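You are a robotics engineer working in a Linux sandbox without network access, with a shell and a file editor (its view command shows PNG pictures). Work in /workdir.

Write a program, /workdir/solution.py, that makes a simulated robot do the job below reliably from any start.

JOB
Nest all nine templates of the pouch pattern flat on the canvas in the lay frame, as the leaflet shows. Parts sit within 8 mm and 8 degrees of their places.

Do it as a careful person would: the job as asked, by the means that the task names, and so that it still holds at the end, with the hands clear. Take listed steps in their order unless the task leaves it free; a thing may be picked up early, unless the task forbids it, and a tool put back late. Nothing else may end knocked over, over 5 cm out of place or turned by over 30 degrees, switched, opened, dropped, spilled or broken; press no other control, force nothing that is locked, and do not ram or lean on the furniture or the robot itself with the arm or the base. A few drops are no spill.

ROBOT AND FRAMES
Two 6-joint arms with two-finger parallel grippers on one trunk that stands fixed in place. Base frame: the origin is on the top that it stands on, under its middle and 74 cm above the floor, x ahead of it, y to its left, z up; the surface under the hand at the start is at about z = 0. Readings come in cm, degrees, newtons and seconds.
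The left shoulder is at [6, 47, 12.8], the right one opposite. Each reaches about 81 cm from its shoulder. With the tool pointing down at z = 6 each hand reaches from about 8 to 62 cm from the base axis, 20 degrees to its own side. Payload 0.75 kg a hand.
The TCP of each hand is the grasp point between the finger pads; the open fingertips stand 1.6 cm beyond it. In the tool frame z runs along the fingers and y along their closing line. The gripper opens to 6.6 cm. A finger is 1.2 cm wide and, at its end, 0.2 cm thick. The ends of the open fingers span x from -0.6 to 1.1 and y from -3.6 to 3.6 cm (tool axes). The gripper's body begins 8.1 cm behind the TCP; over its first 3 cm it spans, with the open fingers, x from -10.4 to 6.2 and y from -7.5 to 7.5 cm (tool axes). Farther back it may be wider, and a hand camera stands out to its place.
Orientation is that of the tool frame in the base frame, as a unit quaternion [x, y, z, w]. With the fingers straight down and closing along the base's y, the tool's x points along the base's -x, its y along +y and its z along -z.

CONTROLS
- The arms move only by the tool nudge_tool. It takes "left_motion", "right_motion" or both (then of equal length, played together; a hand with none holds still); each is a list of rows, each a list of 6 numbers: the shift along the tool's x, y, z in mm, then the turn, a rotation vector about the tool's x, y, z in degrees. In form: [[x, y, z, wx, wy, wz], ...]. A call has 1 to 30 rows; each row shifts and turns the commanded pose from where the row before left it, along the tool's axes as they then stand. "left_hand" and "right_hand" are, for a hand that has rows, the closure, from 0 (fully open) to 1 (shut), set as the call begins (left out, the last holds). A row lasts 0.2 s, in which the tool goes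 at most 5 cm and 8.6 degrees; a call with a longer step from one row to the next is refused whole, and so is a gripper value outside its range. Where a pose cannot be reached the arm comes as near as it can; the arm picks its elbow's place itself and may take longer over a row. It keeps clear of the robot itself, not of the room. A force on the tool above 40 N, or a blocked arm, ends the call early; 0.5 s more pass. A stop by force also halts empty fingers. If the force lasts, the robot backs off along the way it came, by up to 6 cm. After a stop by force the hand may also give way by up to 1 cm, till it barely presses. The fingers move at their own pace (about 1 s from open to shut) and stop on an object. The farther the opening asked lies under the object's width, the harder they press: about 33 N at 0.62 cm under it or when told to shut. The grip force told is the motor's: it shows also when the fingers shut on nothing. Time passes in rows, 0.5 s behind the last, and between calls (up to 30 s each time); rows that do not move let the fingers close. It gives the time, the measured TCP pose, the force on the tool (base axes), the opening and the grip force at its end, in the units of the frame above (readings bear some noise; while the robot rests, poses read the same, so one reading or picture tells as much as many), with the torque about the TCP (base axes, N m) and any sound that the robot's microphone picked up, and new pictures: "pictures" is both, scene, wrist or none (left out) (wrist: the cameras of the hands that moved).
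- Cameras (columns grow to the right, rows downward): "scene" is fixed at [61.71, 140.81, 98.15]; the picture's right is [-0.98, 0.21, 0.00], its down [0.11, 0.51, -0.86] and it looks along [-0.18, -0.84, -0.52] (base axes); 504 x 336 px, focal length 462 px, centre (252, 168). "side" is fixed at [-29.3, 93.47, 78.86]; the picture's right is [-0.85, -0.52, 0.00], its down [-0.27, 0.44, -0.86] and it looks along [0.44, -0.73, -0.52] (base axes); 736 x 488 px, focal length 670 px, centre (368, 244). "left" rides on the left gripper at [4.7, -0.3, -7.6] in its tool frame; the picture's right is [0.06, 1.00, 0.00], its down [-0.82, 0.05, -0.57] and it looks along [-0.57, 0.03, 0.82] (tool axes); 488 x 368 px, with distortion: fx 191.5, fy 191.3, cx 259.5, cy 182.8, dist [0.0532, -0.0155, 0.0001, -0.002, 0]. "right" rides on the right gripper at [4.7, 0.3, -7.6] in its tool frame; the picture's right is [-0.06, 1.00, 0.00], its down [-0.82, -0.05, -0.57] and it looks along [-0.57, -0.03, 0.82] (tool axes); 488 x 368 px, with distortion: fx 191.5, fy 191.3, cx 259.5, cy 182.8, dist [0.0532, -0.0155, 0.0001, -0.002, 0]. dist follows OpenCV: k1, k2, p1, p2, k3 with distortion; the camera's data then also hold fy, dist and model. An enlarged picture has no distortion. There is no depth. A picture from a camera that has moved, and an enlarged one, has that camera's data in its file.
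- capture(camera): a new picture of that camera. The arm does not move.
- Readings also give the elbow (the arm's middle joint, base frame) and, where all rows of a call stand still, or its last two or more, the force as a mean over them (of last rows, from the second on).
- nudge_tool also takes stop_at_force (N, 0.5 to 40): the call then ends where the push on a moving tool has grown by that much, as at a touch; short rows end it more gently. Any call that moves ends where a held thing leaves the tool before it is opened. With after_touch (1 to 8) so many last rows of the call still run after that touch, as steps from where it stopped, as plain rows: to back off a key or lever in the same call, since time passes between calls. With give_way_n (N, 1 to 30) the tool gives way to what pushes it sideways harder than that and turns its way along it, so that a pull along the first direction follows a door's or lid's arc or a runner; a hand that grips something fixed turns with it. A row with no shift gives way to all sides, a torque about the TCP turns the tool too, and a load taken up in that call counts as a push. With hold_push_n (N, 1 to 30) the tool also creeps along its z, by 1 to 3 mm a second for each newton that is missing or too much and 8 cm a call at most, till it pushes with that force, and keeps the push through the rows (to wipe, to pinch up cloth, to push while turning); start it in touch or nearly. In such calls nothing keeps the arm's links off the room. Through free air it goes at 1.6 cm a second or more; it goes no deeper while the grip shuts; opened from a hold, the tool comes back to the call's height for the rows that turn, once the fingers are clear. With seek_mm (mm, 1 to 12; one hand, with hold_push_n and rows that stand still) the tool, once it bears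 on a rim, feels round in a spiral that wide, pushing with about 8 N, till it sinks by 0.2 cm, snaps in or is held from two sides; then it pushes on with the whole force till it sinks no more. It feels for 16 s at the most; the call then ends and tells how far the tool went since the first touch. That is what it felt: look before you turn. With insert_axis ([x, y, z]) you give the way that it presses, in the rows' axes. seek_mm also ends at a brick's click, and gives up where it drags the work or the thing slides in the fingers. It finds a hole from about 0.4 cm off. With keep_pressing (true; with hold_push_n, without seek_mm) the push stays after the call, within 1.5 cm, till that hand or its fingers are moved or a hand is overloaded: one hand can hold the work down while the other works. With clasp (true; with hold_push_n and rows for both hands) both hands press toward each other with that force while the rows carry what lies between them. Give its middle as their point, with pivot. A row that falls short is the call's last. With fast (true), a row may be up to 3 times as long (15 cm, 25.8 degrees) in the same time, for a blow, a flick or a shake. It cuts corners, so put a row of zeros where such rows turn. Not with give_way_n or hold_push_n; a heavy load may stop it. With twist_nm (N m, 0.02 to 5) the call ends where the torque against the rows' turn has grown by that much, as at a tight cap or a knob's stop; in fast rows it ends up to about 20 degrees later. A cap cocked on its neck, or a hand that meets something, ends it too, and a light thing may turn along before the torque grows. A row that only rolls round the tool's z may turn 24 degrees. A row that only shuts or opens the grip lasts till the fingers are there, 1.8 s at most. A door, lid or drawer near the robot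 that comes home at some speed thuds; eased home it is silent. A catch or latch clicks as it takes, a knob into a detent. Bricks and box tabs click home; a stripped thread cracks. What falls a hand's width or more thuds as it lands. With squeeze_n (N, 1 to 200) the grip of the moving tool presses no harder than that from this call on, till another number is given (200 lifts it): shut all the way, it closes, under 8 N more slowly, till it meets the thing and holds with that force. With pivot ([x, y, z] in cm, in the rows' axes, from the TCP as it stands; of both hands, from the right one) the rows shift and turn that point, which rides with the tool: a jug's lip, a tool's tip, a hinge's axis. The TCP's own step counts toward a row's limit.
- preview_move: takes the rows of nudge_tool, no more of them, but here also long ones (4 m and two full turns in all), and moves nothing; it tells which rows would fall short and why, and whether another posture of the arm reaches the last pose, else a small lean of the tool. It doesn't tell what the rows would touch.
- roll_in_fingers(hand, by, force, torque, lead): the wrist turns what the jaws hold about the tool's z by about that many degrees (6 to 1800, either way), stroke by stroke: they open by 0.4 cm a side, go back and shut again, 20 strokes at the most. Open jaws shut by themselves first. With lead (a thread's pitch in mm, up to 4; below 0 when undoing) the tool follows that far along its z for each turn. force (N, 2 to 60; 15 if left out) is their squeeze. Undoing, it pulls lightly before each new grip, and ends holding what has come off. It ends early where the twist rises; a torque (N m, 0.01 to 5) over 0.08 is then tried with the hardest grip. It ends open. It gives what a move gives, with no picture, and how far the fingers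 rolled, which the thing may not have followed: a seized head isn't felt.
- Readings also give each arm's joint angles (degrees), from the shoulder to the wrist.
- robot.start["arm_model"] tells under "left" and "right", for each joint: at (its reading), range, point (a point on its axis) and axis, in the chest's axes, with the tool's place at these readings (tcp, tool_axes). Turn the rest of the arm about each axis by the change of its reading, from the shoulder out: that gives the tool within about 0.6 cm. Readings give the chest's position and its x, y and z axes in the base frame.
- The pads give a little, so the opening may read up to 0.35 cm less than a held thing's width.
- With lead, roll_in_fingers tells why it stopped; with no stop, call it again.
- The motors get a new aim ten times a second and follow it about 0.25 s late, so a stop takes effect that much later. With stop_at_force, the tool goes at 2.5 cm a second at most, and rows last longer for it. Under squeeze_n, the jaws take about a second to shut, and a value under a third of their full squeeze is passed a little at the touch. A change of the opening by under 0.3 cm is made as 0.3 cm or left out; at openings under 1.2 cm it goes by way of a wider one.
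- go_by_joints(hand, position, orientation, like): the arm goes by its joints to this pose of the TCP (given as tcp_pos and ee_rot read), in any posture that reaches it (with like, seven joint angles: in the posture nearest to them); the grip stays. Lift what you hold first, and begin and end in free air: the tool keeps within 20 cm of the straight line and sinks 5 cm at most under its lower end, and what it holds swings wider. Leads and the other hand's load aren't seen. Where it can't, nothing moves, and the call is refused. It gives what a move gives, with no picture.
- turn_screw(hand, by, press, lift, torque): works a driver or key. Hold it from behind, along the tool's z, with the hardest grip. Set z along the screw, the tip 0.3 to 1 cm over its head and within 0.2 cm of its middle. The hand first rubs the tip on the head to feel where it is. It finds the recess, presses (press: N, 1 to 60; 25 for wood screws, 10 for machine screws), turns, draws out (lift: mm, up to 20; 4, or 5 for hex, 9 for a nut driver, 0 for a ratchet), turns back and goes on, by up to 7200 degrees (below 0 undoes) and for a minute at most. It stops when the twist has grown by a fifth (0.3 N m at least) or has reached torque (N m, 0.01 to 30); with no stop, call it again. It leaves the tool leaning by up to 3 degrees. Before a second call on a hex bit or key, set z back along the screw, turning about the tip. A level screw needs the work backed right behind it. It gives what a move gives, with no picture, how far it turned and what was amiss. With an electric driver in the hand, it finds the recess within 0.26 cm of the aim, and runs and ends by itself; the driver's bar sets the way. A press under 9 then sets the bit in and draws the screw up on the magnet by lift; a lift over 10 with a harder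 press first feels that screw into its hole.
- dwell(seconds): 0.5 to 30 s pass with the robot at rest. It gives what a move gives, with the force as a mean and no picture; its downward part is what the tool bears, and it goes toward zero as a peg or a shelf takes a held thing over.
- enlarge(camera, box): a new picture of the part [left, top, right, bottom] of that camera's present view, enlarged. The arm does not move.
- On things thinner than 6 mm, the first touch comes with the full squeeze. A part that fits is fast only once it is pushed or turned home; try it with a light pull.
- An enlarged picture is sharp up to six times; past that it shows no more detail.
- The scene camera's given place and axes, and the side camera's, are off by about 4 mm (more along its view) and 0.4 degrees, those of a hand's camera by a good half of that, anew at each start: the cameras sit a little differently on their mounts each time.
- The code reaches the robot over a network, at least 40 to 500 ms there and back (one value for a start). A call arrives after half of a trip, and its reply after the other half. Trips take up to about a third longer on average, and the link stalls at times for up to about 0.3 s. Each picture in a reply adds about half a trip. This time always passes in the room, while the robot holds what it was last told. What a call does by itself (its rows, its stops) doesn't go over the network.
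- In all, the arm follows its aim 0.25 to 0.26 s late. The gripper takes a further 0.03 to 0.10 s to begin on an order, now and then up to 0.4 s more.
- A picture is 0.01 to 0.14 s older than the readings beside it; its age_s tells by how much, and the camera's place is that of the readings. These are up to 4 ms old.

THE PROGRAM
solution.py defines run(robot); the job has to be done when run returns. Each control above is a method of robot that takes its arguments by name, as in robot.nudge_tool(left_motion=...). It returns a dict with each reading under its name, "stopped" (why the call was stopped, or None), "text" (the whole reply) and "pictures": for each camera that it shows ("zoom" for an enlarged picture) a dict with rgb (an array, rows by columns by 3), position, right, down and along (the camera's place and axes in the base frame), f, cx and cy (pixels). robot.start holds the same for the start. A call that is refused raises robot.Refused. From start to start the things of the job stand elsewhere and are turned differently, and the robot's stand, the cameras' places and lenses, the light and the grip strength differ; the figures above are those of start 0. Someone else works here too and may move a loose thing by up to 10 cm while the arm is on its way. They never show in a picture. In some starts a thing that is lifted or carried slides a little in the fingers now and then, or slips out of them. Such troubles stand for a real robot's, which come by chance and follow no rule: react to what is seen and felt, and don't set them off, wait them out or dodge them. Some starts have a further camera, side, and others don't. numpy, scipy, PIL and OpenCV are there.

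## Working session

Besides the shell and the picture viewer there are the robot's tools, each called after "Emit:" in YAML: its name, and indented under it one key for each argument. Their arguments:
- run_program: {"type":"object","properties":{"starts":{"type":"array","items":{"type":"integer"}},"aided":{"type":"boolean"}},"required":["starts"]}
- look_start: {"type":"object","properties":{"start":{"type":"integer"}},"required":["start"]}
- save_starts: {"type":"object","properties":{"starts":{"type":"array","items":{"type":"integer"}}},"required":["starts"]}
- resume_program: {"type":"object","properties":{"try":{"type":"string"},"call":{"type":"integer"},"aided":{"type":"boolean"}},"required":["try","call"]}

Start 0 reads:
t: 0.0
left_tcp_pos: [28.72, 1.36, 21.03]
left_ee_rot: [0.004, 1.0, 0.01, -0.005]
left_contact_force: [0.1, -0.4, 0.6]
left_ft_torque: [0.05, 0.05, -0.01]
left_opening: 6.59
left_finger_force: 0.0
left_joint angles: [63.5, 35.8, 0.0, 40.0, 0.0, 105.6, 63.0]
left_elbow: [16.0, 26.97, 33.61]
right_tcp_pos: [40.95, -29.23, 21.27]
right_ee_rot: [-0.001, 1.0, -0.004, -0.01]
right_contact_force: [-1.1, -0.2, -0.4]
right_ft_torque: [-0.02, -0.05, -0.02]
right_opening: 6.59
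right_finger_force: 0.2
right_joint angles: [26.9, 7.1, 0.0, 84.0, 0.1, 90.1, 26.7]
right_elbow: [14.6, -42.6, 41.8]
chest position: [-0.01, -0.0, 12.8]
chest axes: [[1.0, 0.0, 0.0], [0.0, 1.0, 0.0], [0.0, 0.0, 1.0]]
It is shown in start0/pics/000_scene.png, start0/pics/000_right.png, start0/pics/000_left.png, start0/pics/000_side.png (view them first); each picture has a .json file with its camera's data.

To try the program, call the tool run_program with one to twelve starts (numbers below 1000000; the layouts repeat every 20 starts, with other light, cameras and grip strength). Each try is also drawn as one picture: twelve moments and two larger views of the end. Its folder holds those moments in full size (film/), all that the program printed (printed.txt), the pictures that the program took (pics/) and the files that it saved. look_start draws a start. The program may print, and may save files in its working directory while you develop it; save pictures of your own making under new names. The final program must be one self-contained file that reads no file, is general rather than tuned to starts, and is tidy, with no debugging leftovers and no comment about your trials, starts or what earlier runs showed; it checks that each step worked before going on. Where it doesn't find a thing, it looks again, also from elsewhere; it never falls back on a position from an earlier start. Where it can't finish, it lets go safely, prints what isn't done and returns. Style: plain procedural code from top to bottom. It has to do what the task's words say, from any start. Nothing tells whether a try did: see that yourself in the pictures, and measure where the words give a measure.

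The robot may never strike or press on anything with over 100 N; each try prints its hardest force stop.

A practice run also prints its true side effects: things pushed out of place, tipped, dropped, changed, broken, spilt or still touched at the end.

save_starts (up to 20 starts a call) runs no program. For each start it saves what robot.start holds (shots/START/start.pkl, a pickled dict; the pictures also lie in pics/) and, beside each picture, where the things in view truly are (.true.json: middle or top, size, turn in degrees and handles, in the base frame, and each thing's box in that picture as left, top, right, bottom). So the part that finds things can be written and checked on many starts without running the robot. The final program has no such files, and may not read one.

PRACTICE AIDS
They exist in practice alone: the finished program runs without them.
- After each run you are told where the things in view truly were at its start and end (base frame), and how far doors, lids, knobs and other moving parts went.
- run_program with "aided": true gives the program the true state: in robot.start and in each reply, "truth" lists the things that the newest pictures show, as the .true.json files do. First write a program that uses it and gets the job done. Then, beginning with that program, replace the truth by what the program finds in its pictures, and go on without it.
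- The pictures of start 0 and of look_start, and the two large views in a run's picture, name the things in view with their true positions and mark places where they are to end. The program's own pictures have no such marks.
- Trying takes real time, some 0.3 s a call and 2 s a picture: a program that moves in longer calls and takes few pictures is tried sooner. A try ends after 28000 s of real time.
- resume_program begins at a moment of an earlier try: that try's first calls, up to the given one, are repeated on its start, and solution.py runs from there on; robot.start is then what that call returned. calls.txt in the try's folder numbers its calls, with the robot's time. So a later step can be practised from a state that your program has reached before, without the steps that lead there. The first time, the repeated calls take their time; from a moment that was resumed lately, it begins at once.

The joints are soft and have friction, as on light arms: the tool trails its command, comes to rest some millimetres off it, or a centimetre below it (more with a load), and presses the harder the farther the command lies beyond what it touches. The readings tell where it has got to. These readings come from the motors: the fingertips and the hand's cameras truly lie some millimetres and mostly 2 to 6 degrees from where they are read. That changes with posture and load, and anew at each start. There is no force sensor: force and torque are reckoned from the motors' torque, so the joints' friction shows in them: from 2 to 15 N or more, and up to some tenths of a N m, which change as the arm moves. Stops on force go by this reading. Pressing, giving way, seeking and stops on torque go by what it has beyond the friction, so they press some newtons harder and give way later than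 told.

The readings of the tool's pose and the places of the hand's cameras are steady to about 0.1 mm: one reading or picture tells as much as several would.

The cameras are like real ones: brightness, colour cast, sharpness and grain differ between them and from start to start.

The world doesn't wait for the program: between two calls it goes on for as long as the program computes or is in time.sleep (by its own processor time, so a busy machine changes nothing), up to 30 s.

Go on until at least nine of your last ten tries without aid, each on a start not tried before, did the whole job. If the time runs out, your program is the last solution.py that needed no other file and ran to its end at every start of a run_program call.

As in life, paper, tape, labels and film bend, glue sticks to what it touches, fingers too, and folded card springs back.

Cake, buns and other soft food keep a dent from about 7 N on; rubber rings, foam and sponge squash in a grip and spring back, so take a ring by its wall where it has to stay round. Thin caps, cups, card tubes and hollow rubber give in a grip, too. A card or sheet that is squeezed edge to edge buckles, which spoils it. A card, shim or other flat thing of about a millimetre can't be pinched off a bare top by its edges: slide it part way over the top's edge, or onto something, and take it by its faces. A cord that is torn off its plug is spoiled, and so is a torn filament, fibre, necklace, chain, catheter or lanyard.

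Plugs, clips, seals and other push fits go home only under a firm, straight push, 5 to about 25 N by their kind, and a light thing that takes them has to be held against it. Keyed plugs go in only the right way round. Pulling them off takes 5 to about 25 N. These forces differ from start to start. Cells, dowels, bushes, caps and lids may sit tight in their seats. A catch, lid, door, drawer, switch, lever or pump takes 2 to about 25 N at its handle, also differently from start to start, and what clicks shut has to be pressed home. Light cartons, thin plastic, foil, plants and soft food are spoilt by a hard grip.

```bash
cd /workdir; ls -laR . | head -50; nproc; free -g; python3 -c "import cv2, scipy, numpy; print(cv2.__version__, scipy.__version__, numpy.__version__)"; for f in start0/pics/*.json; do echo $f; cat $f; echo; done
```

```text
.:
total 16
drwxr-xr-x  4 agent agent 4096 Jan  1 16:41 .
drwxr-xr-x 22 root  root  4096 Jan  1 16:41 ..
drwxr-xr-x  2 agent agent 4096 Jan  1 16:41 pics
drwxr-xr-x  3 agent agent 4096 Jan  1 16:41 start0

./pics:
total 8
drwxr-xr-x 2 agent agent 4096 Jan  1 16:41 .
drwxr-xr-x 4 agent agent 4096 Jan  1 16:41 ..

./start0:
total 12
drwxr-xr-x 3 agent agent 4096 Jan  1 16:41 .
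drwxr-xr-x 4 agent agent 4096 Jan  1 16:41 ..
drwxr-xr-x 2 agent agent 4096 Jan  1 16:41 pics

./start0/pics:
total 1316
drwxr-xr-x 2 agent agent   4096 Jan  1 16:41 .
drwxr-xr-x 3 agent agent   4096 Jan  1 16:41 ..
-rw-r--r-- 1 agent agent    268 Jan  1  1970 000_left.json
-rw-r--r-- 1 agent agent 257171 Jan  1  1970 000_left.png
-rw-r--r-- 1 agent agent    274 Jan  1  1970 000_right.json
-rw-r--r-- 1 agent agent 207095 Jan  1  1970 000_right.png
-rw-r--r-- 1 agent agent    196 Jan  1  1970 000_scene.json
-rw-r--r-- 1 agent agent 248035 Jan  1  1970 000_scene.png
-rw-r--r-- 1 agent agent    196 Jan  1  1970 000_side.json
-rw-r--r-- 1 agent agent 603012 Jan  1  1970 000_side.png
2
               total        used        free      shared  buff/cache   available
Mem:               3           0           3           0           0           3
Swap:              0           0           0
4.12.0 1.16.1 2.3.5
start0/pics/000_left.json
{"position": [24.09, 0.97, 28.67], "right": [-0.0514, 0.9984, 0.022], "down": [0.824, 0.03, 0.5658], "along": [0.5642, 0.0473, -0.8243], "f": 191.5, "cx": 259.5, "cy": 182.8, "fy": 191.3, "dist": [0.0532, -0.0155, 0.0001, -0.002, 0], "model": "radial", "age_s": 0.101}
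start0/pics/000_right.json
{"position": [36.43, -28.94, 28.89], "right": [0.0561, 0.9984, -0.01], "down": [0.8286, -0.0409, 0.5584], "along": [0.5571, -0.0396, -0.8295], "f": 191.5, "cx": 259.5, "cy": 182.8, "fy": 191.3, "dist": [0.0532, -0.0155, 0.0001, -0.002, 0], "model": "radial", "age_s": 0.106}
start0/pics/000_scene.json
{"position": [61.71, 140.81, 98.15], "right": [-0.9787, 0.2051, 0.0], "down": [0.1061, 0.5063, -0.8558], "along": [-0.1755, -0.8376, -0.5173], "f": 461.6, "cx": 252.0, "cy": 168.0, "age_s": 0.091}
start0/pics/000_side.json
{"position": [-29.3, 93.47, 78.86], "right": [-0.8545, -0.5194, 0.0], "down": [-0.2683, 0.4413, -0.8563], "along": [0.4448, -0.7317, -0.5165], "f": 670.4, "cx": 368.0, "cy": 244.0, "age_s": 0.088}
```

View /workdir/start0/pics/000_scene.png

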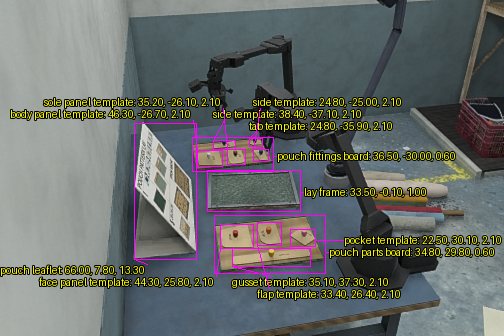

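View /workdir/start0/pics/000_side.png

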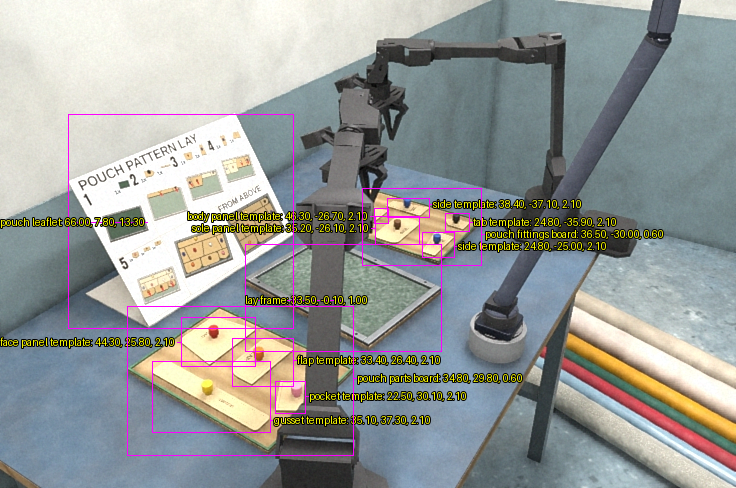

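View /workdir/start0/pics/000_left.png

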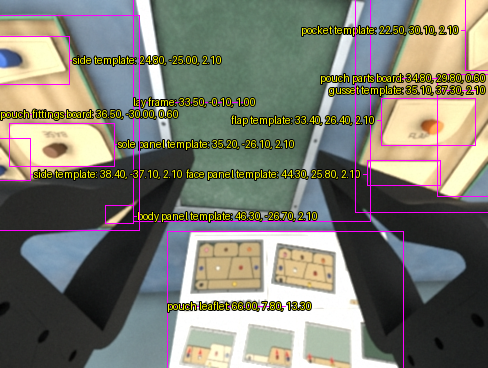

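View /workdir/start0/pics/000_right.png

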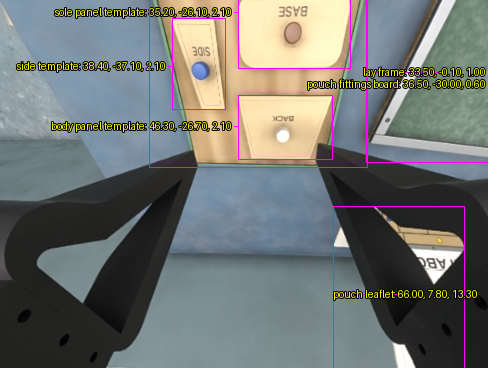

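Emit:
save_starts:
  starts: [0,1,2,3,4,5,6,7,8,9]

```text
shots/0: start.pkl, pics/000_scene.true.json, pics/000_right.true.json, pics/000_left.true.json, pics/000_side.true.json
shots/1: start.pkl, pics/000_scene.true.json, pics/000_right.true.json, pics/000_left.true.json, pics/000_side.true.json
shots/2: start.pkl, pics/000_scene.true.json, pics/000_right.true.json, pics/000_left.true.json, pics/000_side.true.json
shots/3: start.pkl, pics/000_scene.true.json, pics/000_right.true.json, pics/000_left.true.json, pics/000_side.true.json
shots/4: start.pkl, pics/000_scene.true.json, pics/000_right.true.json, pics/000_left.true.json, pics/000_side.true.json
shots/5: start.pkl, pics/000_scene.true.json, pics/000_right.true.json, pics/000_left.true.json, pics/000_side.true.json
shots/6: start.pkl, pics/000_scene.true.json, pics/000_right.true.json, pics/000_left.true.json, pics/000_side.true.json
shots/7: start.pkl, pics/000_scene.true.json, pics/000_right.true.json, pics/000_left.true.json, pics/000_side.true.json
shots/8: start.pkl, pics/000_scene.true.json, pics/000_right.true.json, pics/000_left.true.json, pics/000_side.true.json
shots/9: start.pkl, pics/000_scene.true.json, pics/000_right.true.json, pics/000_left.true.json, pics/000_side.true.json
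```

```bash
cd /workdir; ls -R shots/0; cat shots/0/pics/000_scene.true.json; echo; cat shots/0/pics/000_left.true.json; python3 -c "
import pickle, numpy as np
s=pickle.load(open('shots/0/start.pkl','rb'))
for k,v in s.items():
    if k=='pictures':
        for c,p in v.items():
            print(c,{a:(b.shape if hasattr(b,'shape') and a=='rgb' else b) for a,b in p.items()})
    else: print(k,':',v)
"
```

```text
shots/0:
pics
start.pkl

shots/0/pics:
000_left.json
000_left.png
000_left.true.json
000_right.json
000_right.png
000_right.true.json
000_scene.json
000_scene.png
000_scene.true.json
000_side.json
000_side.png
000_side.true.json
{"time_s": 0.0, "things": [{"name": "lay frame", "centre": [33.5, -0.1, 1.0], "size": [33.0, 23.0, 1.9], "yaw": -8.0, "tilt": 0, "foot_top_z": [0.0, 1.9], "box": [207, 170, 300, 211]}, {"name": "gusset template", "centre": [35.1, 37.3, 2.1], "size": [24.0, 3.6, 2.7], "yaw": -3.0, "tilt": 0, "foot_top_z": [0.7, 3.4], "box": [232, 248, 310, 266]}, {"name": "tab template", "centre": [24.8, -35.9, 2.1], "size": [5.5, 3.6, 2.7], "yaw": -1.0, "tilt": 0, "foot_top_z": [0.7, 3.4], "box": [249, 138, 262, 146]}, {"name": "side template", "centre": [38.4, -37.1, 2.1], "size": [4.7, 9.4, 2.7], "yaw": -91.0, "tilt": 0, "foot_top_z": [0.7, 3.4], "box": [213, 140, 235, 149]}, {"name": "face panel template", "centre": [44.3, 25.8, 2.1], "size": [11.7, 9.4, 2.7], "yaw": 87.0, "tilt": 0, "foot_top_z": [0.7, 3.4], "box": [220, 224, 253, 248]}, {"name": "body panel template", "centre": [46.3, -26.7, 2.1], "size": [12.5, 9.4, 2.7], "yaw": -91.0, "tilt": 0, "foot_top_z": [0.7, 3.4], "box": [197, 150, 222, 166]}, {"name": "side template", "centre": [24.8, -25.0, 2.1], "size": [4.7, 9.4, 2.7], "yaw": -1.0, "tilt": 0, "foot_top_z": [0.7, 3.4], "box": [253, 149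, 268, 161]}, {"name": "flap template", "centre": [33.4, 26.4, 2.1], "size": [10.8, 6.4, 2.7], "yaw": 87.0, "tilt": 0, "foot_top_z": [0.7, 3.4], "box": [257, 222, 281, 245]}, {"name": "sole panel template", "centre": [35.2, -26.1, 2.1], "size": [11.8, 6.4, 2.7], "yaw": -91.0, "tilt": 0, "foot_top_z": [0.7, 3.4], "box": [227, 149, 245, 164]}, {"name": "pocket template", "centre": [22.5, 30.1, 2.1], "size": [6.8, 6.4, 2.7], "yaw": -60.0, "tilt": 0, "foot_top_z": [0.7, 3.4], "box": [290, 229, 315, 246]}, {"name": "pouch fittings board", "centre": [36.5, -30.0, 0.6], "size": [22.0, 32.0, 1.1], "yaw": -91.0, "tilt": 0, "foot_top_z": [0.0, 1.1], "box": [192, 137, 273, 171]}, {"name": "pouch parts board", "centre": [34.8, 29.8, 0.6], "size": [22.0, 32.0, 1.1], "yaw": -93.0, "tilt": 0, "foot_top_z": [0.0, 1.1], "box": [214, 215, 325, 273]}, {"name": "pouch leaflet", "centre": [66.0, 7.8, 13.3], "size": [42.0, 19.3, 26.5], "yaw": -93.0, "tilt": 0, "foot_top_z": [0.0, 26.5], "box": [134, 123, 196, 259]}]}
{"time_s": 0.0, "things": [{"name": "lay frame", "centre": [33.5, -0.1, 1.0], "size": [33.0, 23.0, 1.9], "yaw": -8.0, "tilt": 0, "foot_top_z": [0.0, 1.9], "box": [133, -16, 370, 221]}, {"name": "gusset template", "centre": [35.1, 37.3, 2.1], "size": [24.0, 3.6, 2.7], "yaw": -3.0, "tilt": 0, "foot_top_z": [0.7, 3.4], "box": [437, 74, 518, 196]}, {"name": "tab template", "centre": [24.8, -35.9, 2.1], "size": [5.5, 3.6, 2.7], "yaw": -1.0, "tilt": 0, "foot_top_z": [0.7, 3.4]}, {"name": "side template", "centre": [38.4, -37.1, 2.1], "size": [4.7, 9.4, 2.7], "yaw": -91.0, "tilt": 0, "foot_top_z": [0.7, 3.4], "box": [-3, 138, 30, 180]}, {"name": "face panel template", "centre": [44.3, 25.8, 2.1], "size": [11.7, 9.4, 2.7], "yaw": 87.0, "tilt": 0, "foot_top_z": [0.7, 3.4], "box": [367, 160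, 440, 185]}, {"name": "body panel template", "centre": [46.3, -26.7, 2.1], "size": [12.5, 9.4, 2.7], "yaw": -91.0, "tilt": 0, "foot_top_z": [0.7, 3.4], "box": [105, 205, 133, 223]}, {"name": "side template", "centre": [24.8, -25.0, 2.1], "size": [4.7, 9.4, 2.7], "yaw": -1.0, "tilt": 0, "foot_top_z": [0.7, 3.4], "box": [-3, 36, 69, 84]}, {"name": "flap template", "centre": [33.4, 26.4, 2.1], "size": [10.8, 6.4, 2.7], "yaw": 87.0, "tilt": 0, "foot_top_z": [0.7, 3.4], "box": [381, 98, 475, 145]}, {"name": "sole panel template", "centre": [35.2, -26.1, 2.1], "size": [11.8, 6.4, 2.7], "yaw": -91.0, "tilt": 0, "foot_top_z": [0.7, 3.4], "box": [9, 123, 114, 166]}, {"name": "pocket template", "centre": [22.5, 30.1, 2.1], "size": [6.8, 6.4, 2.7], "yaw": -60.0, "tilt": 0, "foot_top_z": [0.7, 3.4], "box": [465, -8, 518, 70]}, {"name": "pouch fittings board", "centre": [36.5, -30.0, 0.6], "size": [22.0, 32.0, 1.1], "yaw": -91.0, "tilt": 0, "foot_top_z": [0.0, 1.1], "box": [-3, 15, 139, 230]}, {"name": "pouch parts board", "centre": [34.8, 29.8, 0.6], "size": [22.0, 32.0, 1.1], "yaw": -93.0, "tilt": 0, "foot_top_z": [0.0, 1.1], "box": [355, -15, 518, 212]}, {"name": "pouch leaflet", "centre": [66.0, 7.8, 13.3], "size": [42.0, 19.3, 26.5], "yaw": -93.0, "tilt": 0, "foot_top_z": [0.0, 26.5], "box": [167, 231, 403, 381]}]}stopped : None
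text : t: 0.0
left_tcp_pos: [28.72, 1.36, 21.03]
left_ee_rot: [0.004, 1.0, 0.01, -0.005]
left_contact_force: [0.1, -0.4, 0.6]
left_ft_torque: [0.05, 0.05, -0.01]
left_opening: 6.59
left_finger_force: 0.0
left_joint angles: [63.5, 35.8, 0.0, 40.0, 0.0, 105.6, 63.0]
left_elbow: [16.0, 26.97, 33.61]
right_tcp_pos: [40.95, -29.23, 21.27]
right_ee_rot: [-0.001, 1.0, -0.004, -0.01]
right_contact_force: [-1.1, -0.2, -0.4]
right_ft_torque: [-0.02, -0.05, -0.02]
right_opening: 6.59
right_finger_force: 0.2
right_joint angles: [26.9, 7.1, 0.0, 84.0, 0.1, 90.1, 26.7]
right_elbow: [14.6, -42.6, 41.8]
chest position: [-0.01, -0.0, 12.8]
chest axes: [[1.0, 0.0, 0.0], [0.0, 1.0, 0.0], [0.0, 0.0, 1.0]]
t : 0.0
left_tcp_pos : [28.72, 1.36, 21.03]
left_ee_rot : [0.004, 1.0, 0.01, -0.005]
left_contact_force : [0.1, -0.4, 0.6]
left_ft_torque : [0.05, 0.05, -0.01]
left_opening : 6.59
left_finger_force : 0.0
left_joint angles : [63.5, 35.8, 0.0, 40.0, 0.0, 105.6, 63.0]
left_elbow : [16.0, 26.97, 33.61]
right_tcp_pos : [40.95, -29.23, 21.27]
right_ee_rot : [-0.001, 1.0, -0.004, -0.01]
right_contact_force : [-1.1, -0.2, -0.4]
right_ft_torque : [-0.02, -0.05, -0.02]
right_opening : 6.59
right_finger_force : 0.2
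right_joint angles : [26.9, 7.1, 0.0, 84.0, 0.1, 90.1, 26.7]
right_elbow : [14.6, -42.6, 41.8]
chest position : [-0.01, -0.0, 12.8]
chest axes : [[1.0, 0.0, 0.0], [0.0, 1.0, 0.0], [0.0, 0.0, 1.0]]
scene {'position': array([ 61.71, 140.81,  98.15]), 'right': array([-0.9787,  0.2051,  0.    ]), 'down': array([ 0.1061,  0.5063, -0.8558]), 'along': array([-0.1755, -0.8376, -0.5173]), 'f': 461.6, 'cx': 252.0, 'cy': 168.0, 'age_s': 0.091, 'rgb': (336, 504, 3)}
right {'position': array([ 36.43, -28.94,  28.89]), 'right': array([ 0.0561,  0.9984, -0.01  ]), 'down': array([ 0.8286, -0.0409,  0.5584]), 'along': array([ 0.5571, -0.0396, -0.8295]), 'f': 191.5, 'cx': 259.5, 'cy': 182.8, 'fy': 191.3, 'dist': array([ 0.0532, -0.0155,  0.0001, -0.002 ,  0.    ]), 'model': 'radial', 'age_s': 0.106, 'rgb': (368, 488, 3)}
left {'position': array([24.09,  0.97, 28.67]), 'right': array([-0.0514,  0.9984,  0.022 ]), 'down': array([0.824 , 0.03  , 0.5658]), 'along': array([ 0.5642,  0.0473, -0.8243]), 'f': 191.5, 'cx': 259.5, 'cy': 182.8, 'fy': 191.3, 'dist': array([ 0.0532, -0.0155,  0.0001, -0.002 ,  0.    ]), 'model': 'radial', 'age_s': 0.101, 'rgb': (368, 488, 3)}
side {'position': array([-29.3 ,  93.47,  78.86]), 'right': array([-0.8545, -0.5194,  0.    ]), 'down': array([-0.2683,  0.4413, -0.8563]), 'along': array([ 0.4448, -0.7317, -0.5165]), 'f': 670.4, 'cx': 368.0, 'cy': 244.0, 'age_s': 0.088, 'rgb': (488, 736, 3)}
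arm_model : {'left': {'at': [63.53, 35.82, 0.0, 40.02, 0.04, 105.57, 62.96], 'range': [[-175.0, 175.0], [-104.0, 70.0], [0.0, 0.0], [2.0, 178.0], [-175.0, 175.0], [-105.0, 126.0], [-175.0, 175.0]], 'point': [[6.0, 47.0, -4.8], [6.0, 47.0, 0.0], [6.0, 47.0, 0.0], [15.98, 26.96, 20.85], [24.62, 9.6, 25.74], [28.94, 0.92, 28.19], [28.82, 1.15, 17.72]], 'axis': [[0.0, 0.0, -1.0], [0.8952, 0.4457, 0.0], [0.0, 0.0, 0.0], [0.8952, 0.4457, 0.0], [-0.4321, 0.8679, -0.2448], [0.8953, 0.4455, -0.0007], [0.0116, -0.0216, 0.9997]], 'slides': [False, False, False, False, False, False, False], 'tcp': [28.72, 1.36, 8.22], 'tool_axes': [[-0.9999, 0.0092, 0.011], [0.0095, 0.9997, 0.0215], [-0.0108, 0.0216, -0.9997]]}, 'right': {'at': [26.91, 7.15, 0.0, 83.97, 0.08, 90.14, 26.72], 'range': [[-175.0, 175.0], [-104.0, 70.0], [0.0, 0.0], [2.0, 178.0], [-175.0, 175.0], [-105.0, 126.0], [-175.0, 175.0]], 'point': [[6.0, -47.0, -4.8], [6.0, -47.0, 0.0], [6.0, -47.0, 0.0], [14.6, -42.64, 29.03], [32.43, -33.59, 28.64], [41.34, -29.06, 28.44], [41.13, -29.15, 17.97]], 'axis': [[0.0, 0.0, 1.0], [-0.4526, 0.8917, 0.0], [0.0, 0.0, 0.0], [-0.4526, 0.8917, 0.0], [0.8915, 0.4525, -0.0196], [-0.4526, 0.8917, 0.0013], [-0.0202, -0.0088, -0.9998]], 'slides': [False, False, False, False, False, False, False], 'tcp': [40.95, -29.24, 8.47], 'tool_axes': [[-0.9998, -0.0024, 0.0194], [-0.0026, 1.0, -0.0087], [-0.0194, -0.0088, -0.9998]]}}
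```

Emit:
save_starts:
  starts: [10,11,12,13,14,15,16,17,18,19]

```text
shots/10: start.pkl, pics/000_scene.true.json, pics/000_right.true.json, pics/000_left.true.json, pics/000_side.true.json
shots/11: start.pkl, pics/000_scene.true.json, pics/000_right.true.json, pics/000_left.true.json, pics/000_side.true.json
shots/12: start.pkl, pics/000_scene.true.json, pics/000_right.true.json, pics/000_left.true.json, pics/000_side.true.json
shots/13: start.pkl, pics/000_scene.true.json, pics/000_right.true.json, pics/000_left.true.json, pics/000_side.true.json
shots/14: start.pkl, pics/000_scene.true.json, pics/000_right.true.json, pics/000_left.true.json, pics/000_side.true.json
shots/15: start.pkl, pics/000_scene.true.json, pics/000_right.true.json, pics/000_left.true.json, pics/000_side.true.json
shots/16: start.pkl, pics/000_scene.true.json, pics/000_right.true.json, pics/000_left.true.json, pics/000_side.true.json
shots/17: start.pkl, pics/000_scene.true.json, pics/000_right.true.json, pics/000_left.true.json, pics/000_side.true.json
shots/18: start.pkl, pics/000_scene.true.json, pics/000_right.true.json, pics/000_left.true.json, pics/000_side.true.json
shots/19: start.pkl, pics/000_scene.true.json, pics/000_right.true.json, pics/000_left.true.json, pics/000_side.true.json
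```

```bash
cd /workdir; mkdir -p tmp; cat > summ.py <<'E'
import pickle, json, numpy as np, cv2
for i in range(20):
    s=pickle.load(open(f'shots/{i}/start.pkl','rb'))
    t=json.load(open(f'shots/{i}/pics/000_scene.true.json'))
    print('==',i,list(s['pictures']),s['left_tcp_pos'],s['right_tcp_pos'],s['pictures']['scene']['position'],s['chest position'], s['arm_model']['left']['point'][0])
    for th in sorted(t['things'],key=lambda t:t['name']):
        print('   ',th['name'],th['centre'],th['size'],th['yaw'],th['foot_top_z'])
E
python3 summ.py | head -120
python3 -c "
import pickle, numpy as np, cv2
for cam,n in (('scene',0),('left',0),('right',0)):
  for part in range(2):
    ims=[pickle.load(open(f'shots/{i}/start.pkl','rb'))['pictures'][cam]['rgb'] for i in range(part*10,part*10+10)]
    ims+= [ims[0]*0]*2
    g=np.vstack([np.hstack(ims[r*4:r*4+4]) for r in range(3)])
    cv2.imwrite(f'tmp/{cam}{part}.png',g[:,:,::-1])
"
```

```text
== 0 ['scene', 'right', 'left', 'side'] [28.72, 1.36, 21.03] [40.95, -29.23, 21.27] [ 61.71 140.81  98.15] [-0.01, -0.0, 12.8] [6.0, 47.0, -4.8]
    body panel template [46.3, -26.7, 2.1] [12.5, 9.4, 2.7] -91.0 [0.7, 3.4]
    face panel template [44.3, 25.8, 2.1] [11.7, 9.4, 2.7] 87.0 [0.7, 3.4]
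    flap template [33.4, 26.4, 2.1] [10.8, 6.4, 2.7] 87.0 [0.7, 3.4]
    gusset template [35.1, 37.3, 2.1] [24.0, 3.6, 2.7] -3.0 [0.7, 3.4]
    lay frame [33.5, -0.1, 1.0] [33.0, 23.0, 1.9] -8.0 [0.0, 1.9]
    pocket template [22.5, 30.1, 2.1] [6.8, 6.4, 2.7] -60.0 [0.7, 3.4]
    pouch fittings board [36.5, -30.0, 0.6] [22.0, 32.0, 1.1] -91.0 [0.0, 1.1]
    pouch leaflet [66.0, 7.8, 13.3] [42.0, 19.3, 26.5] -93.0 [0.0, 26.5]
    pouch parts board [34.8, 29.8, 0.6] [22.0, 32.0, 1.1] -93.0 [0.0, 1.1]
    side template [38.4, -37.1, 2.1] [4.7, 9.4, 2.7] -91.0 [0.7, 3.4]
    side template [24.8, -25.0, 2.1] [4.7, 9.4, 2.7] -1.0 [0.7, 3.4]
    sole panel template [35.2, -26.1, 2.1] [11.8, 6.4, 2.7] -91.0 [0.7, 3.4]
    tab template [24.8, -35.9, 2.1] [5.5, 3.6, 2.7] -1.0 [0.7, 3.4]
== 1 ['scene', 'right', 'left', 'side'] [34.45, 7.26, 21.08] [32.03, -26.91, 27.46] [ 2.65 77.61 80.21] [-0.0, -0.01, 12.8] [6.0, 47.0, -4.8]
    body panel template [45.8, -24.6, 2.1] [12.5, 9.4, 2.7] -89.0 [0.7, 3.4]
    face panel template [41.6, 38.0, 2.1] [11.7, 9.4, 2.7] 82.0 [0.7, 3.4]
    flap template [30.8, 39.5, 2.1] [10.8, 6.4, 2.7] 82.0 [0.7, 3.4]
    gusset template [33.5, 50.2, 2.1] [24.0, 3.6, 2.7] -8.0 [0.7, 3.4]
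    lay frame [28.2, 4.4, 1.0] [33.0, 23.0, 1.9] -169.0 [0.0, 1.9]
    pocket template [20.7, 44.1, 2.1] [6.8, 6.4, 2.7] -25.0 [0.7, 3.4]
    pouch fittings board [36.2, -28.3, 0.6] [22.0, 32.0, 1.1] -89.0 [0.0, 1.1]
    pouch leaflet [62.2, 7.1, 13.3] [42.0, 19.3, 26.5] -91.0 [0.0, 26.5]
    pouch parts board [32.4, 42.8, 0.6] [22.0, 32.0, 1.1] -98.0 [0.0, 1.1]
    side template [38.4, -35.4, 2.1] [4.7, 9.4, 2.7] -89.0 [0.7, 3.4]
    side template [24.9, -26.3, 2.1] [4.7, 9.4, 2.7] 171.0 [0.7, 3.4]
    sole panel template [34.7, -24.6, 2.1] [11.8, 6.4, 2.7] -89.0 [0.7, 3.4]
    tab template [24.7, -34.8, 2.1] [5.5, 3.6, 2.7] 1.0 [0.7, 3.4]
== 2 ['scene', 'right', 'left', 'side'] [33.5, 11.2, 23.46] [35.42, -22.06, 21.23] [ 60.22 -50.77  83.77] [0.01, 0.02, 12.8] [6.0, 47.0, -4.8]
    body panel template [42.1, -21.0, 2.1] [12.5, 9.4, 2.7] -85.0 [0.7, 3.4]
    face panel template [49.1, 39.1, 2.1] [11.7, 9.4, 2.7] 91.0 [0.7, 3.4]
    flap template [38.2, 38.9, 2.1] [10.8, 6.4, 2.7] 91.0 [0.7, 3.4]
    gusset template [39.3, 49.9, 2.1] [24.0, 3.6, 2.7] 1.0 [0.7, 3.4]
    lay frame [38.0, 7.7, 1.0] [33.0, 23.0, 1.9] -91.0 [0.0, 1.9]
    pocket template [27.9, 41.8, 2.1] [6.8, 6.4, 2.7] 174.0 [0.7, 3.4]
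    pouch fittings board [32.7, -25.2, 0.6] [22.0, 32.0, 1.1] -85.0 [0.0, 1.1]
    pouch leaflet [61.3, 4.3, 13.3] [42.0, 19.3, 26.5] -90.0 [0.0, 26.5]
    pouch parts board [39.4, 42.4, 0.6] [22.0, 32.0, 1.1] -89.0 [0.0, 1.1]
    side template [35.3, -32.1, 2.1] [4.7, 9.4, 2.7] -85.0 [0.7, 3.4]
    side template [21.4, -21.4, 2.1] [4.7, 9.4, 2.7] 1.0 [0.7, 3.4]
    sole panel template [31.0, -21.5, 2.1] [11.8, 6.4, 2.7] -85.0 [0.7, 3.4]
    tab template [23.7, -32.4, 2.1] [5.5, 3.6, 2.7] -145.0 [0.7, 3.4]
== 3 ['scene', 'right', 'left', 'side'] [33.24, 11.74, 21.2] [30.78, -17.24, 23.87] [-34.03  80.25 108.97] [-0.0, -0.0, 12.8] [6.0, 47.0, -4.8]
    body panel template [48.8, -25.5, 2.1] [12.5, 9.4, 2.7] -86.0 [0.7, 3.4]
    face panel template [42.3, 38.1, 2.1] [11.7, 9.4, 2.7] 84.0 [0.7, 3.4]
    flap template [31.4, 39.2, 2.1] [10.8, 6.4, 2.7] 84.0 [0.7, 3.4]
    gusset template [33.8, 50.0, 2.1] [24.0, 3.6, 2.7] -6.0 [0.7, 3.4]
    lay frame [28.2, 9.5, 1.0] [33.0, 23.0, 1.9] 165.0 [0.0, 1.9]
    pocket template [21.3, 37.2, 2.1] [6.8, 6.4, 2.7] -55.0 [0.7, 3.4]
    pouch fittings board [39.4, -29.6, 0.6] [22.0, 32.0, 1.1] -86.0 [0.0, 1.1]
    pouch leaflet [61.4, 10.7, 13.3] [42.0, 19.3, 26.5] -89.0 [0.0, 26.5]
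    pouch parts board [33.0, 42.6, 0.6] [22.0, 32.0, 1.1] -96.0 [0.0, 1.1]
    side template [41.9, -36.6, 2.1] [4.7, 9.4, 2.7] -86.0 [0.7, 3.4]
    side template [27.3, -25.8, 2.1] [4.7, 9.4, 2.7] 4.0 [0.7, 3.4]
    sole panel template [37.7, -26.0, 2.1] [11.8, 6.4, 2.7] -86.0 [0.7, 3.4]
    tab template [28.3, -36.7, 2.1] [5.5, 3.6, 2.7] 4.0 [0.7, 3.4]
== 4 ['scene', 'right', 'left', 'side'] [34.94, 4.58, 21.1] [32.12, -31.09, 27.05] [-21.94  61.92 124.41] [0.01, -0.0, 12.78] [6.0, 47.0, -4.8]
    body panel template [44.4, -29.6, 2.1] [12.5, 9.4, 2.7] -89.0 [0.7, 3.4]
    face panel template [44.7, 32.5, 2.1] [11.7, 9.4, 2.7] 83.0 [0.7, 3.4]
    flap template [33.9, 33.8, 2.1] [10.8, 6.4, 2.7] 83.0 [0.7, 3.4]
    gusset template [36.4, 44.6, 2.1] [24.0, 3.6, 2.7] -7.0 [0.7, 3.4]
    lay frame [32.9, -1.0, 1.0] [33.0, 23.0, 1.9] 175.0 [0.0, 1.9]
    pocket template [24.2, 35.0, 2.1] [6.8, 6.4, 2.7] -7.0 [0.7, 3.4]
    pouch fittings board [34.7, -33.3, 0.6] [22.0, 32.0, 1.1] -89.0 [0.0, 1.1]
    pouch leaflet [66.2, 7.4, 13.3] [42.0, 19.3, 26.5] -91.0 [0.0, 26.5]
    pouch parts board [35.5, 37.1, 0.6] [22.0, 32.0, 1.1] -97.0 [0.0, 1.1]
    side template [36.9, -40.4, 2.1] [4.7, 9.4, 2.7] -89.0 [0.7, 3.4]
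    side template [22.8, -28.8, 2.1] [4.7, 9.4, 2.7] 1.0 [0.7, 3.4]
    sole panel template [33.3, -29.5, 2.1] [11.8, 6.4, 2.7] -89.0 [0.7, 3.4]
    tab template [23.3, -39.7, 2.1] [5.5, 3.6, 2.7] 1.0 [0.7, 3.4]
== 5 ['scene', 'right', 'left', 'side'] [34.59, 6.73, 23.9] [29.17, -20.07, 30.79] [-32.84  64.39 112.93] [0.01, 0.01, 12.81] [6.0, 47.0, -4.8]
    body panel template [43.9, -25.1, 2.1] [12.5, 9.4, 2.7] -74.0 [0.7, 3.4]
    face panel template [44.9, 32.2, 2.1] [11.7, 9.4, 2.7] 102.0 [0.7, 3.4]
    flap template [34.2, 30.0, 2.1] [10.8, 6.4, 2.7] 102.0 [0.7, 3.4]
    gusset template [33.2, 41.0, 2.1] [24.0, 3.6, 2.7] 12.0 [0.7, 3.4]
    lay frame [34.3, 3.2, 1.0] [33.0, 23.0, 1.9] 170.0 [0.0, 1.9]
    pocket template [24.6, 28.1, 2.1] [6.8, 6.4, 2.7] 12.0 [0.7, 3.4]
    pouch fittings board [35.6, -31.1, 0.6] [22.0, 32.0, 1.1] -74.0 [0.0, 1.1]
    pouch leaflet [66.5, -3.6, 13.3] [42.0, 19.3, 26.5] -93.0 [0.0, 26.5]
    pouch parts board [34.7, 33.7, 0.6] [22.0, 32.0, 1.1] -78.0 [0.0, 1.1]
    side template [39.4, -37.4, 2.1] [4.7, 9.4, 2.7] -74.0 [0.7, 3.4]
    side template [22.9, -29.8, 2.1] [4.7, 9.4, 2.7] 16.0 [0.7, 3.4]
    sole panel template [33.2, -27.8, 2.1] [11.8, 6.4, 2.7] -74.0 [0.7, 3.4]
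    tab template [26.1, -40.2, 2.1] [5.5, 3.6, 2.7] 16.0 [0.7, 3.4]
== 6 ['scene', 'right', 'left', 'side'] [32.99, 12.76, 25.37] [35.82, -21.36, 21.18] [-15.49 -34.26  92.88] [-0.01, -0.02, 12.81] [6.0, 47.0, -4.8]
    body panel template [37.5, -24.3, 2.1] [12.5, 9.4, 2.7] -103.0 [0.7, 3.4]
    face panel template [42.9, 35.7, 2.1] [11.7, 9.4, 2.7] 88.0 [0.7, 3.4]
    flap template [32.0, 36.0, 2.1] [10.8, 6.4, 2.7] 88.0 [0.7, 3.4]
    gusset template [33.5, 47.0, 2.1] [24.0, 3.6, 2.7] -2.0 [0.7, 3.4]
    lay frame [35.2, 7.3, 1.0] [33.0, 23.0, 1.9] -89.0 [0.0, 1.9]
    pocket template [23.1, 34.8, 2.1] [6.8, 6.4, 2.7] 12.0 [0.7, 3.4]
    pouch fittings board [27.3, -25.5, 0.6] [22.0, 32.0, 1.1] -103.0 [0.0, 1.1]
    pouch leaflet [61.5, 3.2, 13.3] [42.0, 19.3, 26.5] -91.0 [0.0, 26.5]
    pouch parts board [33.3, 39.5, 0.6] [22.0, 32.0, 1.1] -92.0 [0.0, 1.1]
    side template [27.6, -32.8, 2.1] [4.7, 9.4, 2.7] -103.0 [0.7, 3.4]
    side template [16.9, -18.2, 2.1] [4.7, 9.4, 2.7] -13.0 [0.7, 3.4]
    sole panel template [26.8, -21.4, 2.1] [11.8, 6.4, 2.7] -103.0 [0.7, 3.4]
    tab template [17.1, -29.9, 2.1] [5.5, 3.6, 2.7] 33.0 [0.7, 3.4]
== 7 ['scene', 'right', 'left', 'side'] [33.84, 9.79, 21.13] [35.68, -21.58, 21.3] [67.11 82.85 65.29] [0.0, 0.01, 12.79] [6.0, 47.0, -4.8]
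    body panel template [51.0, -24.6, 2.1] [12.5, 9.4, 2.7] -89.0 [0.7, 3.4]
    face panel template [45.3, 36.1, 2.1] [11.7, 9.4, 2.7] 81.0 [0.7, 3.4]
    flap template [34.5, 37.8, 2.1] [10.8, 6.4, 2.7] 81.0 [0.7, 3.4]
    gusset template [37.4, 48.4, 2.1] [24.0, 3.6, 2.7] -9.0 [0.7, 3.4]
    lay frame [35.0, 7.1, 1.0] [33.0, 23.0, 1.9] 86.0 [0.0, 1.9]
    pocket template [25.8, 43.0, 2.1] [6.8, 6.4, 2.7] 152.0 [0.7, 3.4]
    pouch fittings board [41.4, -28.3, 0.6] [22.0, 32.0, 1.1] -89.0 [0.0, 1.1]
    pouch leaflet [67.0, 6.6, 13.3] [42.0, 19.3, 26.5] -89.0 [0.0, 26.5]
    pouch parts board [36.2, 41.0, 0.6] [22.0, 32.0, 1.1] -99.0 [0.0, 1.1]
    side template [43.5, -35.3, 2.1] [4.7, 9.4, 2.7] -89.0 [0.7, 3.4]
    side template [29.5, -23.8, 2.1] [4.7, 9.4, 2.7] 1.0 [0.7, 3.4]
    sole panel template [39.9, -24.5, 2.1] [11.8, 6.4, 2.7] -89.0 [0.7, 3.4]
    tab template [28.8, -37.1, 2.1] [5.5, 3.6, 2.7] -170.0 [0.7, 3.4]
== 8 ['scene', 'right', 'left', 'side'] [39.6, 47.16, 28.17] [35.5, -35.02, 28.82] [ 8.8  78.92 77.12] [-0.0, -0.0, 12.81] [6.0, 47.0, -4.8]
    body panel template [48.0, -35.3, 2.1] [12.5, 9.4, 2.7] -93.0 [0.7, 3.4]
    face panel template [42.5, 27.0, 2.1] [11.7, 9.4, 2.7] 94.0 [0.7, 3.4]
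    flap template [31.7, 26.2, 2.1] [10.8, 6.4, 2.7] 94.0 [0.7, 3.4]
    gusset template [32.1, 37.2, 2.1] [24.0, 3.6, 2.7] 4.0 [0.7, 3.4]
    lay frame [39.7, -5.5, 1.0] [33.0, 23.0, 1.9] -86.0 [0.0, 1.9]
    pocket template [21.9, 25.5, 2.1] [6.8, 6.4, 2.7] 4.0 [0.7, 3.4]
    pouch fittings board [38.2, -38.3, 0.6] [22.0, 32.0, 1.1] -93.0 [0.0, 1.1]
```

View /workdir/tmp/scene0.png

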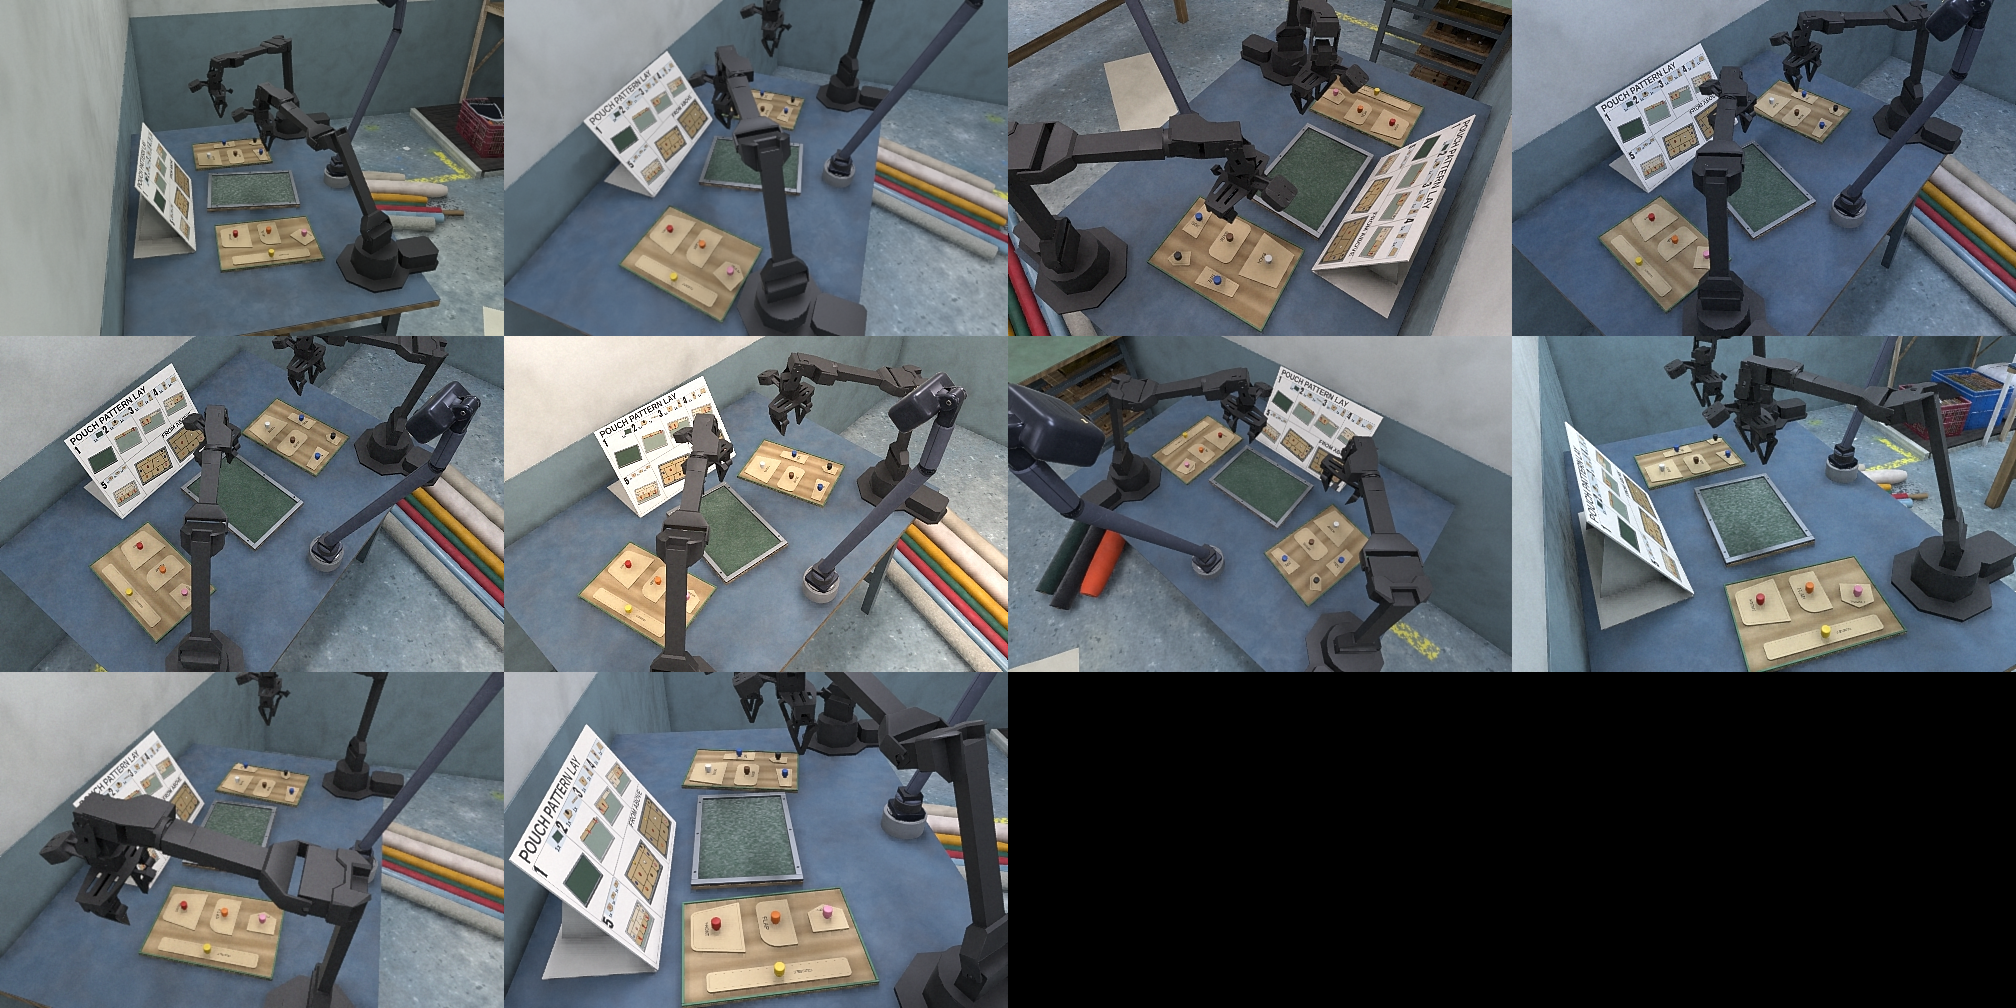

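```bash
cd /workdir; cat > summ.py <<'E'
import pickle, json, numpy as np, cv2
for i in range(20):
    s=pickle.load(open(f'shots/{i}/start.pkl','rb'))
    t=json.load(open(f'shots/{i}/pics/000_scene.true.json'))
    d={th['name']:th for th in t['things']}
    f=lambda n:(tuple(d[n]['centre'][:2]),d[n]['yaw']) if n in d else None
    print(i,len(t['things']),'side' in s['pictures'],'F',f('lay frame'),'P',f('pouch parts board'),'Fi',f('pouch fittings board'),'L',f('pouch leaflet'), np.round(s['left_tcp_pos']),np.round(s['right_tcp_pos']), s['pictures']['left']['f'],s['pictures']['right']['f'],s['pictures']['left']['rgb'].shape)
E
python3 summ.py
```

```text
0 13 True F ((33.5, -0.1), -8.0) P ((34.8, 29.8), -93.0) Fi ((36.5, -30.0), -91.0) L ((66.0, 7.8), -93.0) [29.  1. 21.] [ 41. -29.  21.] 191.5 191.5 (368, 488, 3)
1 13 True F ((28.2, 4.4), -169.0) P ((32.4, 42.8), -98.0) Fi ((36.2, -28.3), -89.0) L ((62.2, 7.1), -91.0) [34.  7. 21.] [ 32. -27.  27.] 191.5 191.5 (368, 488, 3)
2 13 True F ((38.0, 7.7), -91.0) P ((39.4, 42.4), -89.0) Fi ((32.7, -25.2), -85.0) L ((61.3, 4.3), -90.0) [34. 11. 23.] [ 35. -22.  21.] 191.5 191.5 (368, 488, 3)
3 13 True F ((28.2, 9.5), 165.0) P ((33.0, 42.6), -96.0) Fi ((39.4, -29.6), -86.0) L ((61.4, 10.7), -89.0) [33. 12. 21.] [ 31. -17.  24.] 191.5 191.5 (368, 488, 3)
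4 13 True F ((32.9, -1.0), 175.0) P ((35.5, 37.1), -97.0) Fi ((34.7, -33.3), -89.0) L ((66.2, 7.4), -91.0) [35.  5. 21.] [ 32. -31.  27.] 191.5 191.5 (368, 488, 3)
5 13 True F ((34.3, 3.2), 170.0) P ((34.7, 33.7), -78.0) Fi ((35.6, -31.1), -74.0) L ((66.5, -3.6), -93.0) [35.  7. 24.] [ 29. -20.  31.] 191.5 191.5 (368, 488, 3)
6 13 True F ((35.2, 7.3), -89.0) P ((33.3, 39.5), -92.0) Fi ((27.3, -25.5), -103.0) L ((61.5, 3.2), -91.0) [33. 13. 25.] [ 36. -21.  21.] 191.5 191.5 (368, 488, 3)
7 13 True F ((35.0, 7.1), 86.0) P ((36.2, 41.0), -99.0) Fi ((41.4, -28.3), -89.0) L ((67.0, 6.6), -89.0) [34. 10. 21.] [ 36. -22.  21.] 191.5 191.5 (368, 488, 3)
8 12 True F ((39.7, -5.5), -86.0) P ((32.6, 29.8), -86.0) Fi ((38.2, -38.3), -93.0) L None [40. 47. 28.] [ 36. -35.  29.] 191.5 191.5 (368, 488, 3)
9 13 True F ((38.3, 1.2), 89.0) P ((34.9, 31.7), -87.0) Fi ((36.8, -30.4), -99.0) L ((64.3, 15.4), -90.0) [28.  5. 26.] [ 35. -23.  21.] 191.5 191.5 (368, 488, 3)
10 12 True F ((42.3, 1.7), -95.0) P ((35.5, 37.9), -97.0) Fi ((36.2, -30.0), -86.0) L None [38. 64. 24.] [ 36. -27.  24.] 191.5 191.5 (368, 488, 3)
11 12 True F ((28.0, 3.9), -14.0) P ((34.4, 41.0), -88.0) Fi ((28.2, -26.7), -97.0) L None [37. 65. 21.] [ 28. -22.  31.] 191.5 191.5 (368, 488, 3)
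12 13 True F ((29.2, 6.9), 111.0) P ((32.4, 42.8), -99.0) Fi ((31.0, -29.0), -86.0) L ((61.1, 3.6), -88.0) [34. 10. 26.] [ 35. -23.  24.] 191.5 191.5 (368, 488, 3)
13 13 True F ((35.5, 1.9), 38.0) P ((34.2, 37.0), -91.0) Fi ((43.9, -34.6), -97.0) L ((67.7, 5.1), -90.0) [29.  1. 21.] [ 31. -28.  28.] 191.5 191.5 (368, 488, 3)
14 13 True F ((32.3, -2.2), -174.0) P ((34.6, 31.2), -75.0) Fi ((37.5, -33.5), -88.0) L ((65.3, -4.2), -90.0) [35.  2. 21.] [ 41. -36.  24.] 191.5 191.5 (368, 488, 3)
15 13 True F ((35.3, -3.6), -105.0) P ((43.5, 34.1), -76.0) Fi ((37.7, -35.8), -90.0) L ((66.0, -5.6), -88.0) [35.  4. 21.] [ 30. -33.  29.] 191.5 191.5 (368, 488, 3)
16 13 True F ((28.5, 6.8), 150.0) P ((38.4, 43.3), -86.0) Fi ((32.8, -28.8), -84.0) L ((60.6, 8.4), -90.0) [35.  6. 21.] [ 30. -18.  24.] 191.5 191.5 (368, 488, 3)
17 13 True F ((37.7, 7.2), -87.0) P ((33.3, 44.7), -102.0) Fi ((30.7, -28.1), -100.0) L ((61.8, 6.3), -90.0) [34.  8. 24.] [ 36. -27.  24.] 191.5 191.5 (368, 488, 3)
18 13 True F ((33.8, 3.6), -147.0) P ((34.4, 37.1), -95.0) Fi ((37.2, -31.7), -81.0) L ((67.8, 3.5), -90.0) [34.  8. 21.] [ 39. -34.  21.] 191.5 191.5 (368, 488, 3)
19 13 True F ((26.2, 8.5), 10.0) P ((34.0, 40.8), -94.0) Fi ((28.9, -29.0), -99.0) L ((60.8, 4.7), -92.0) [34. 11. 21.] [ 30. -18.  27.] 191.5 191.5 (368, 488, 3)
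```

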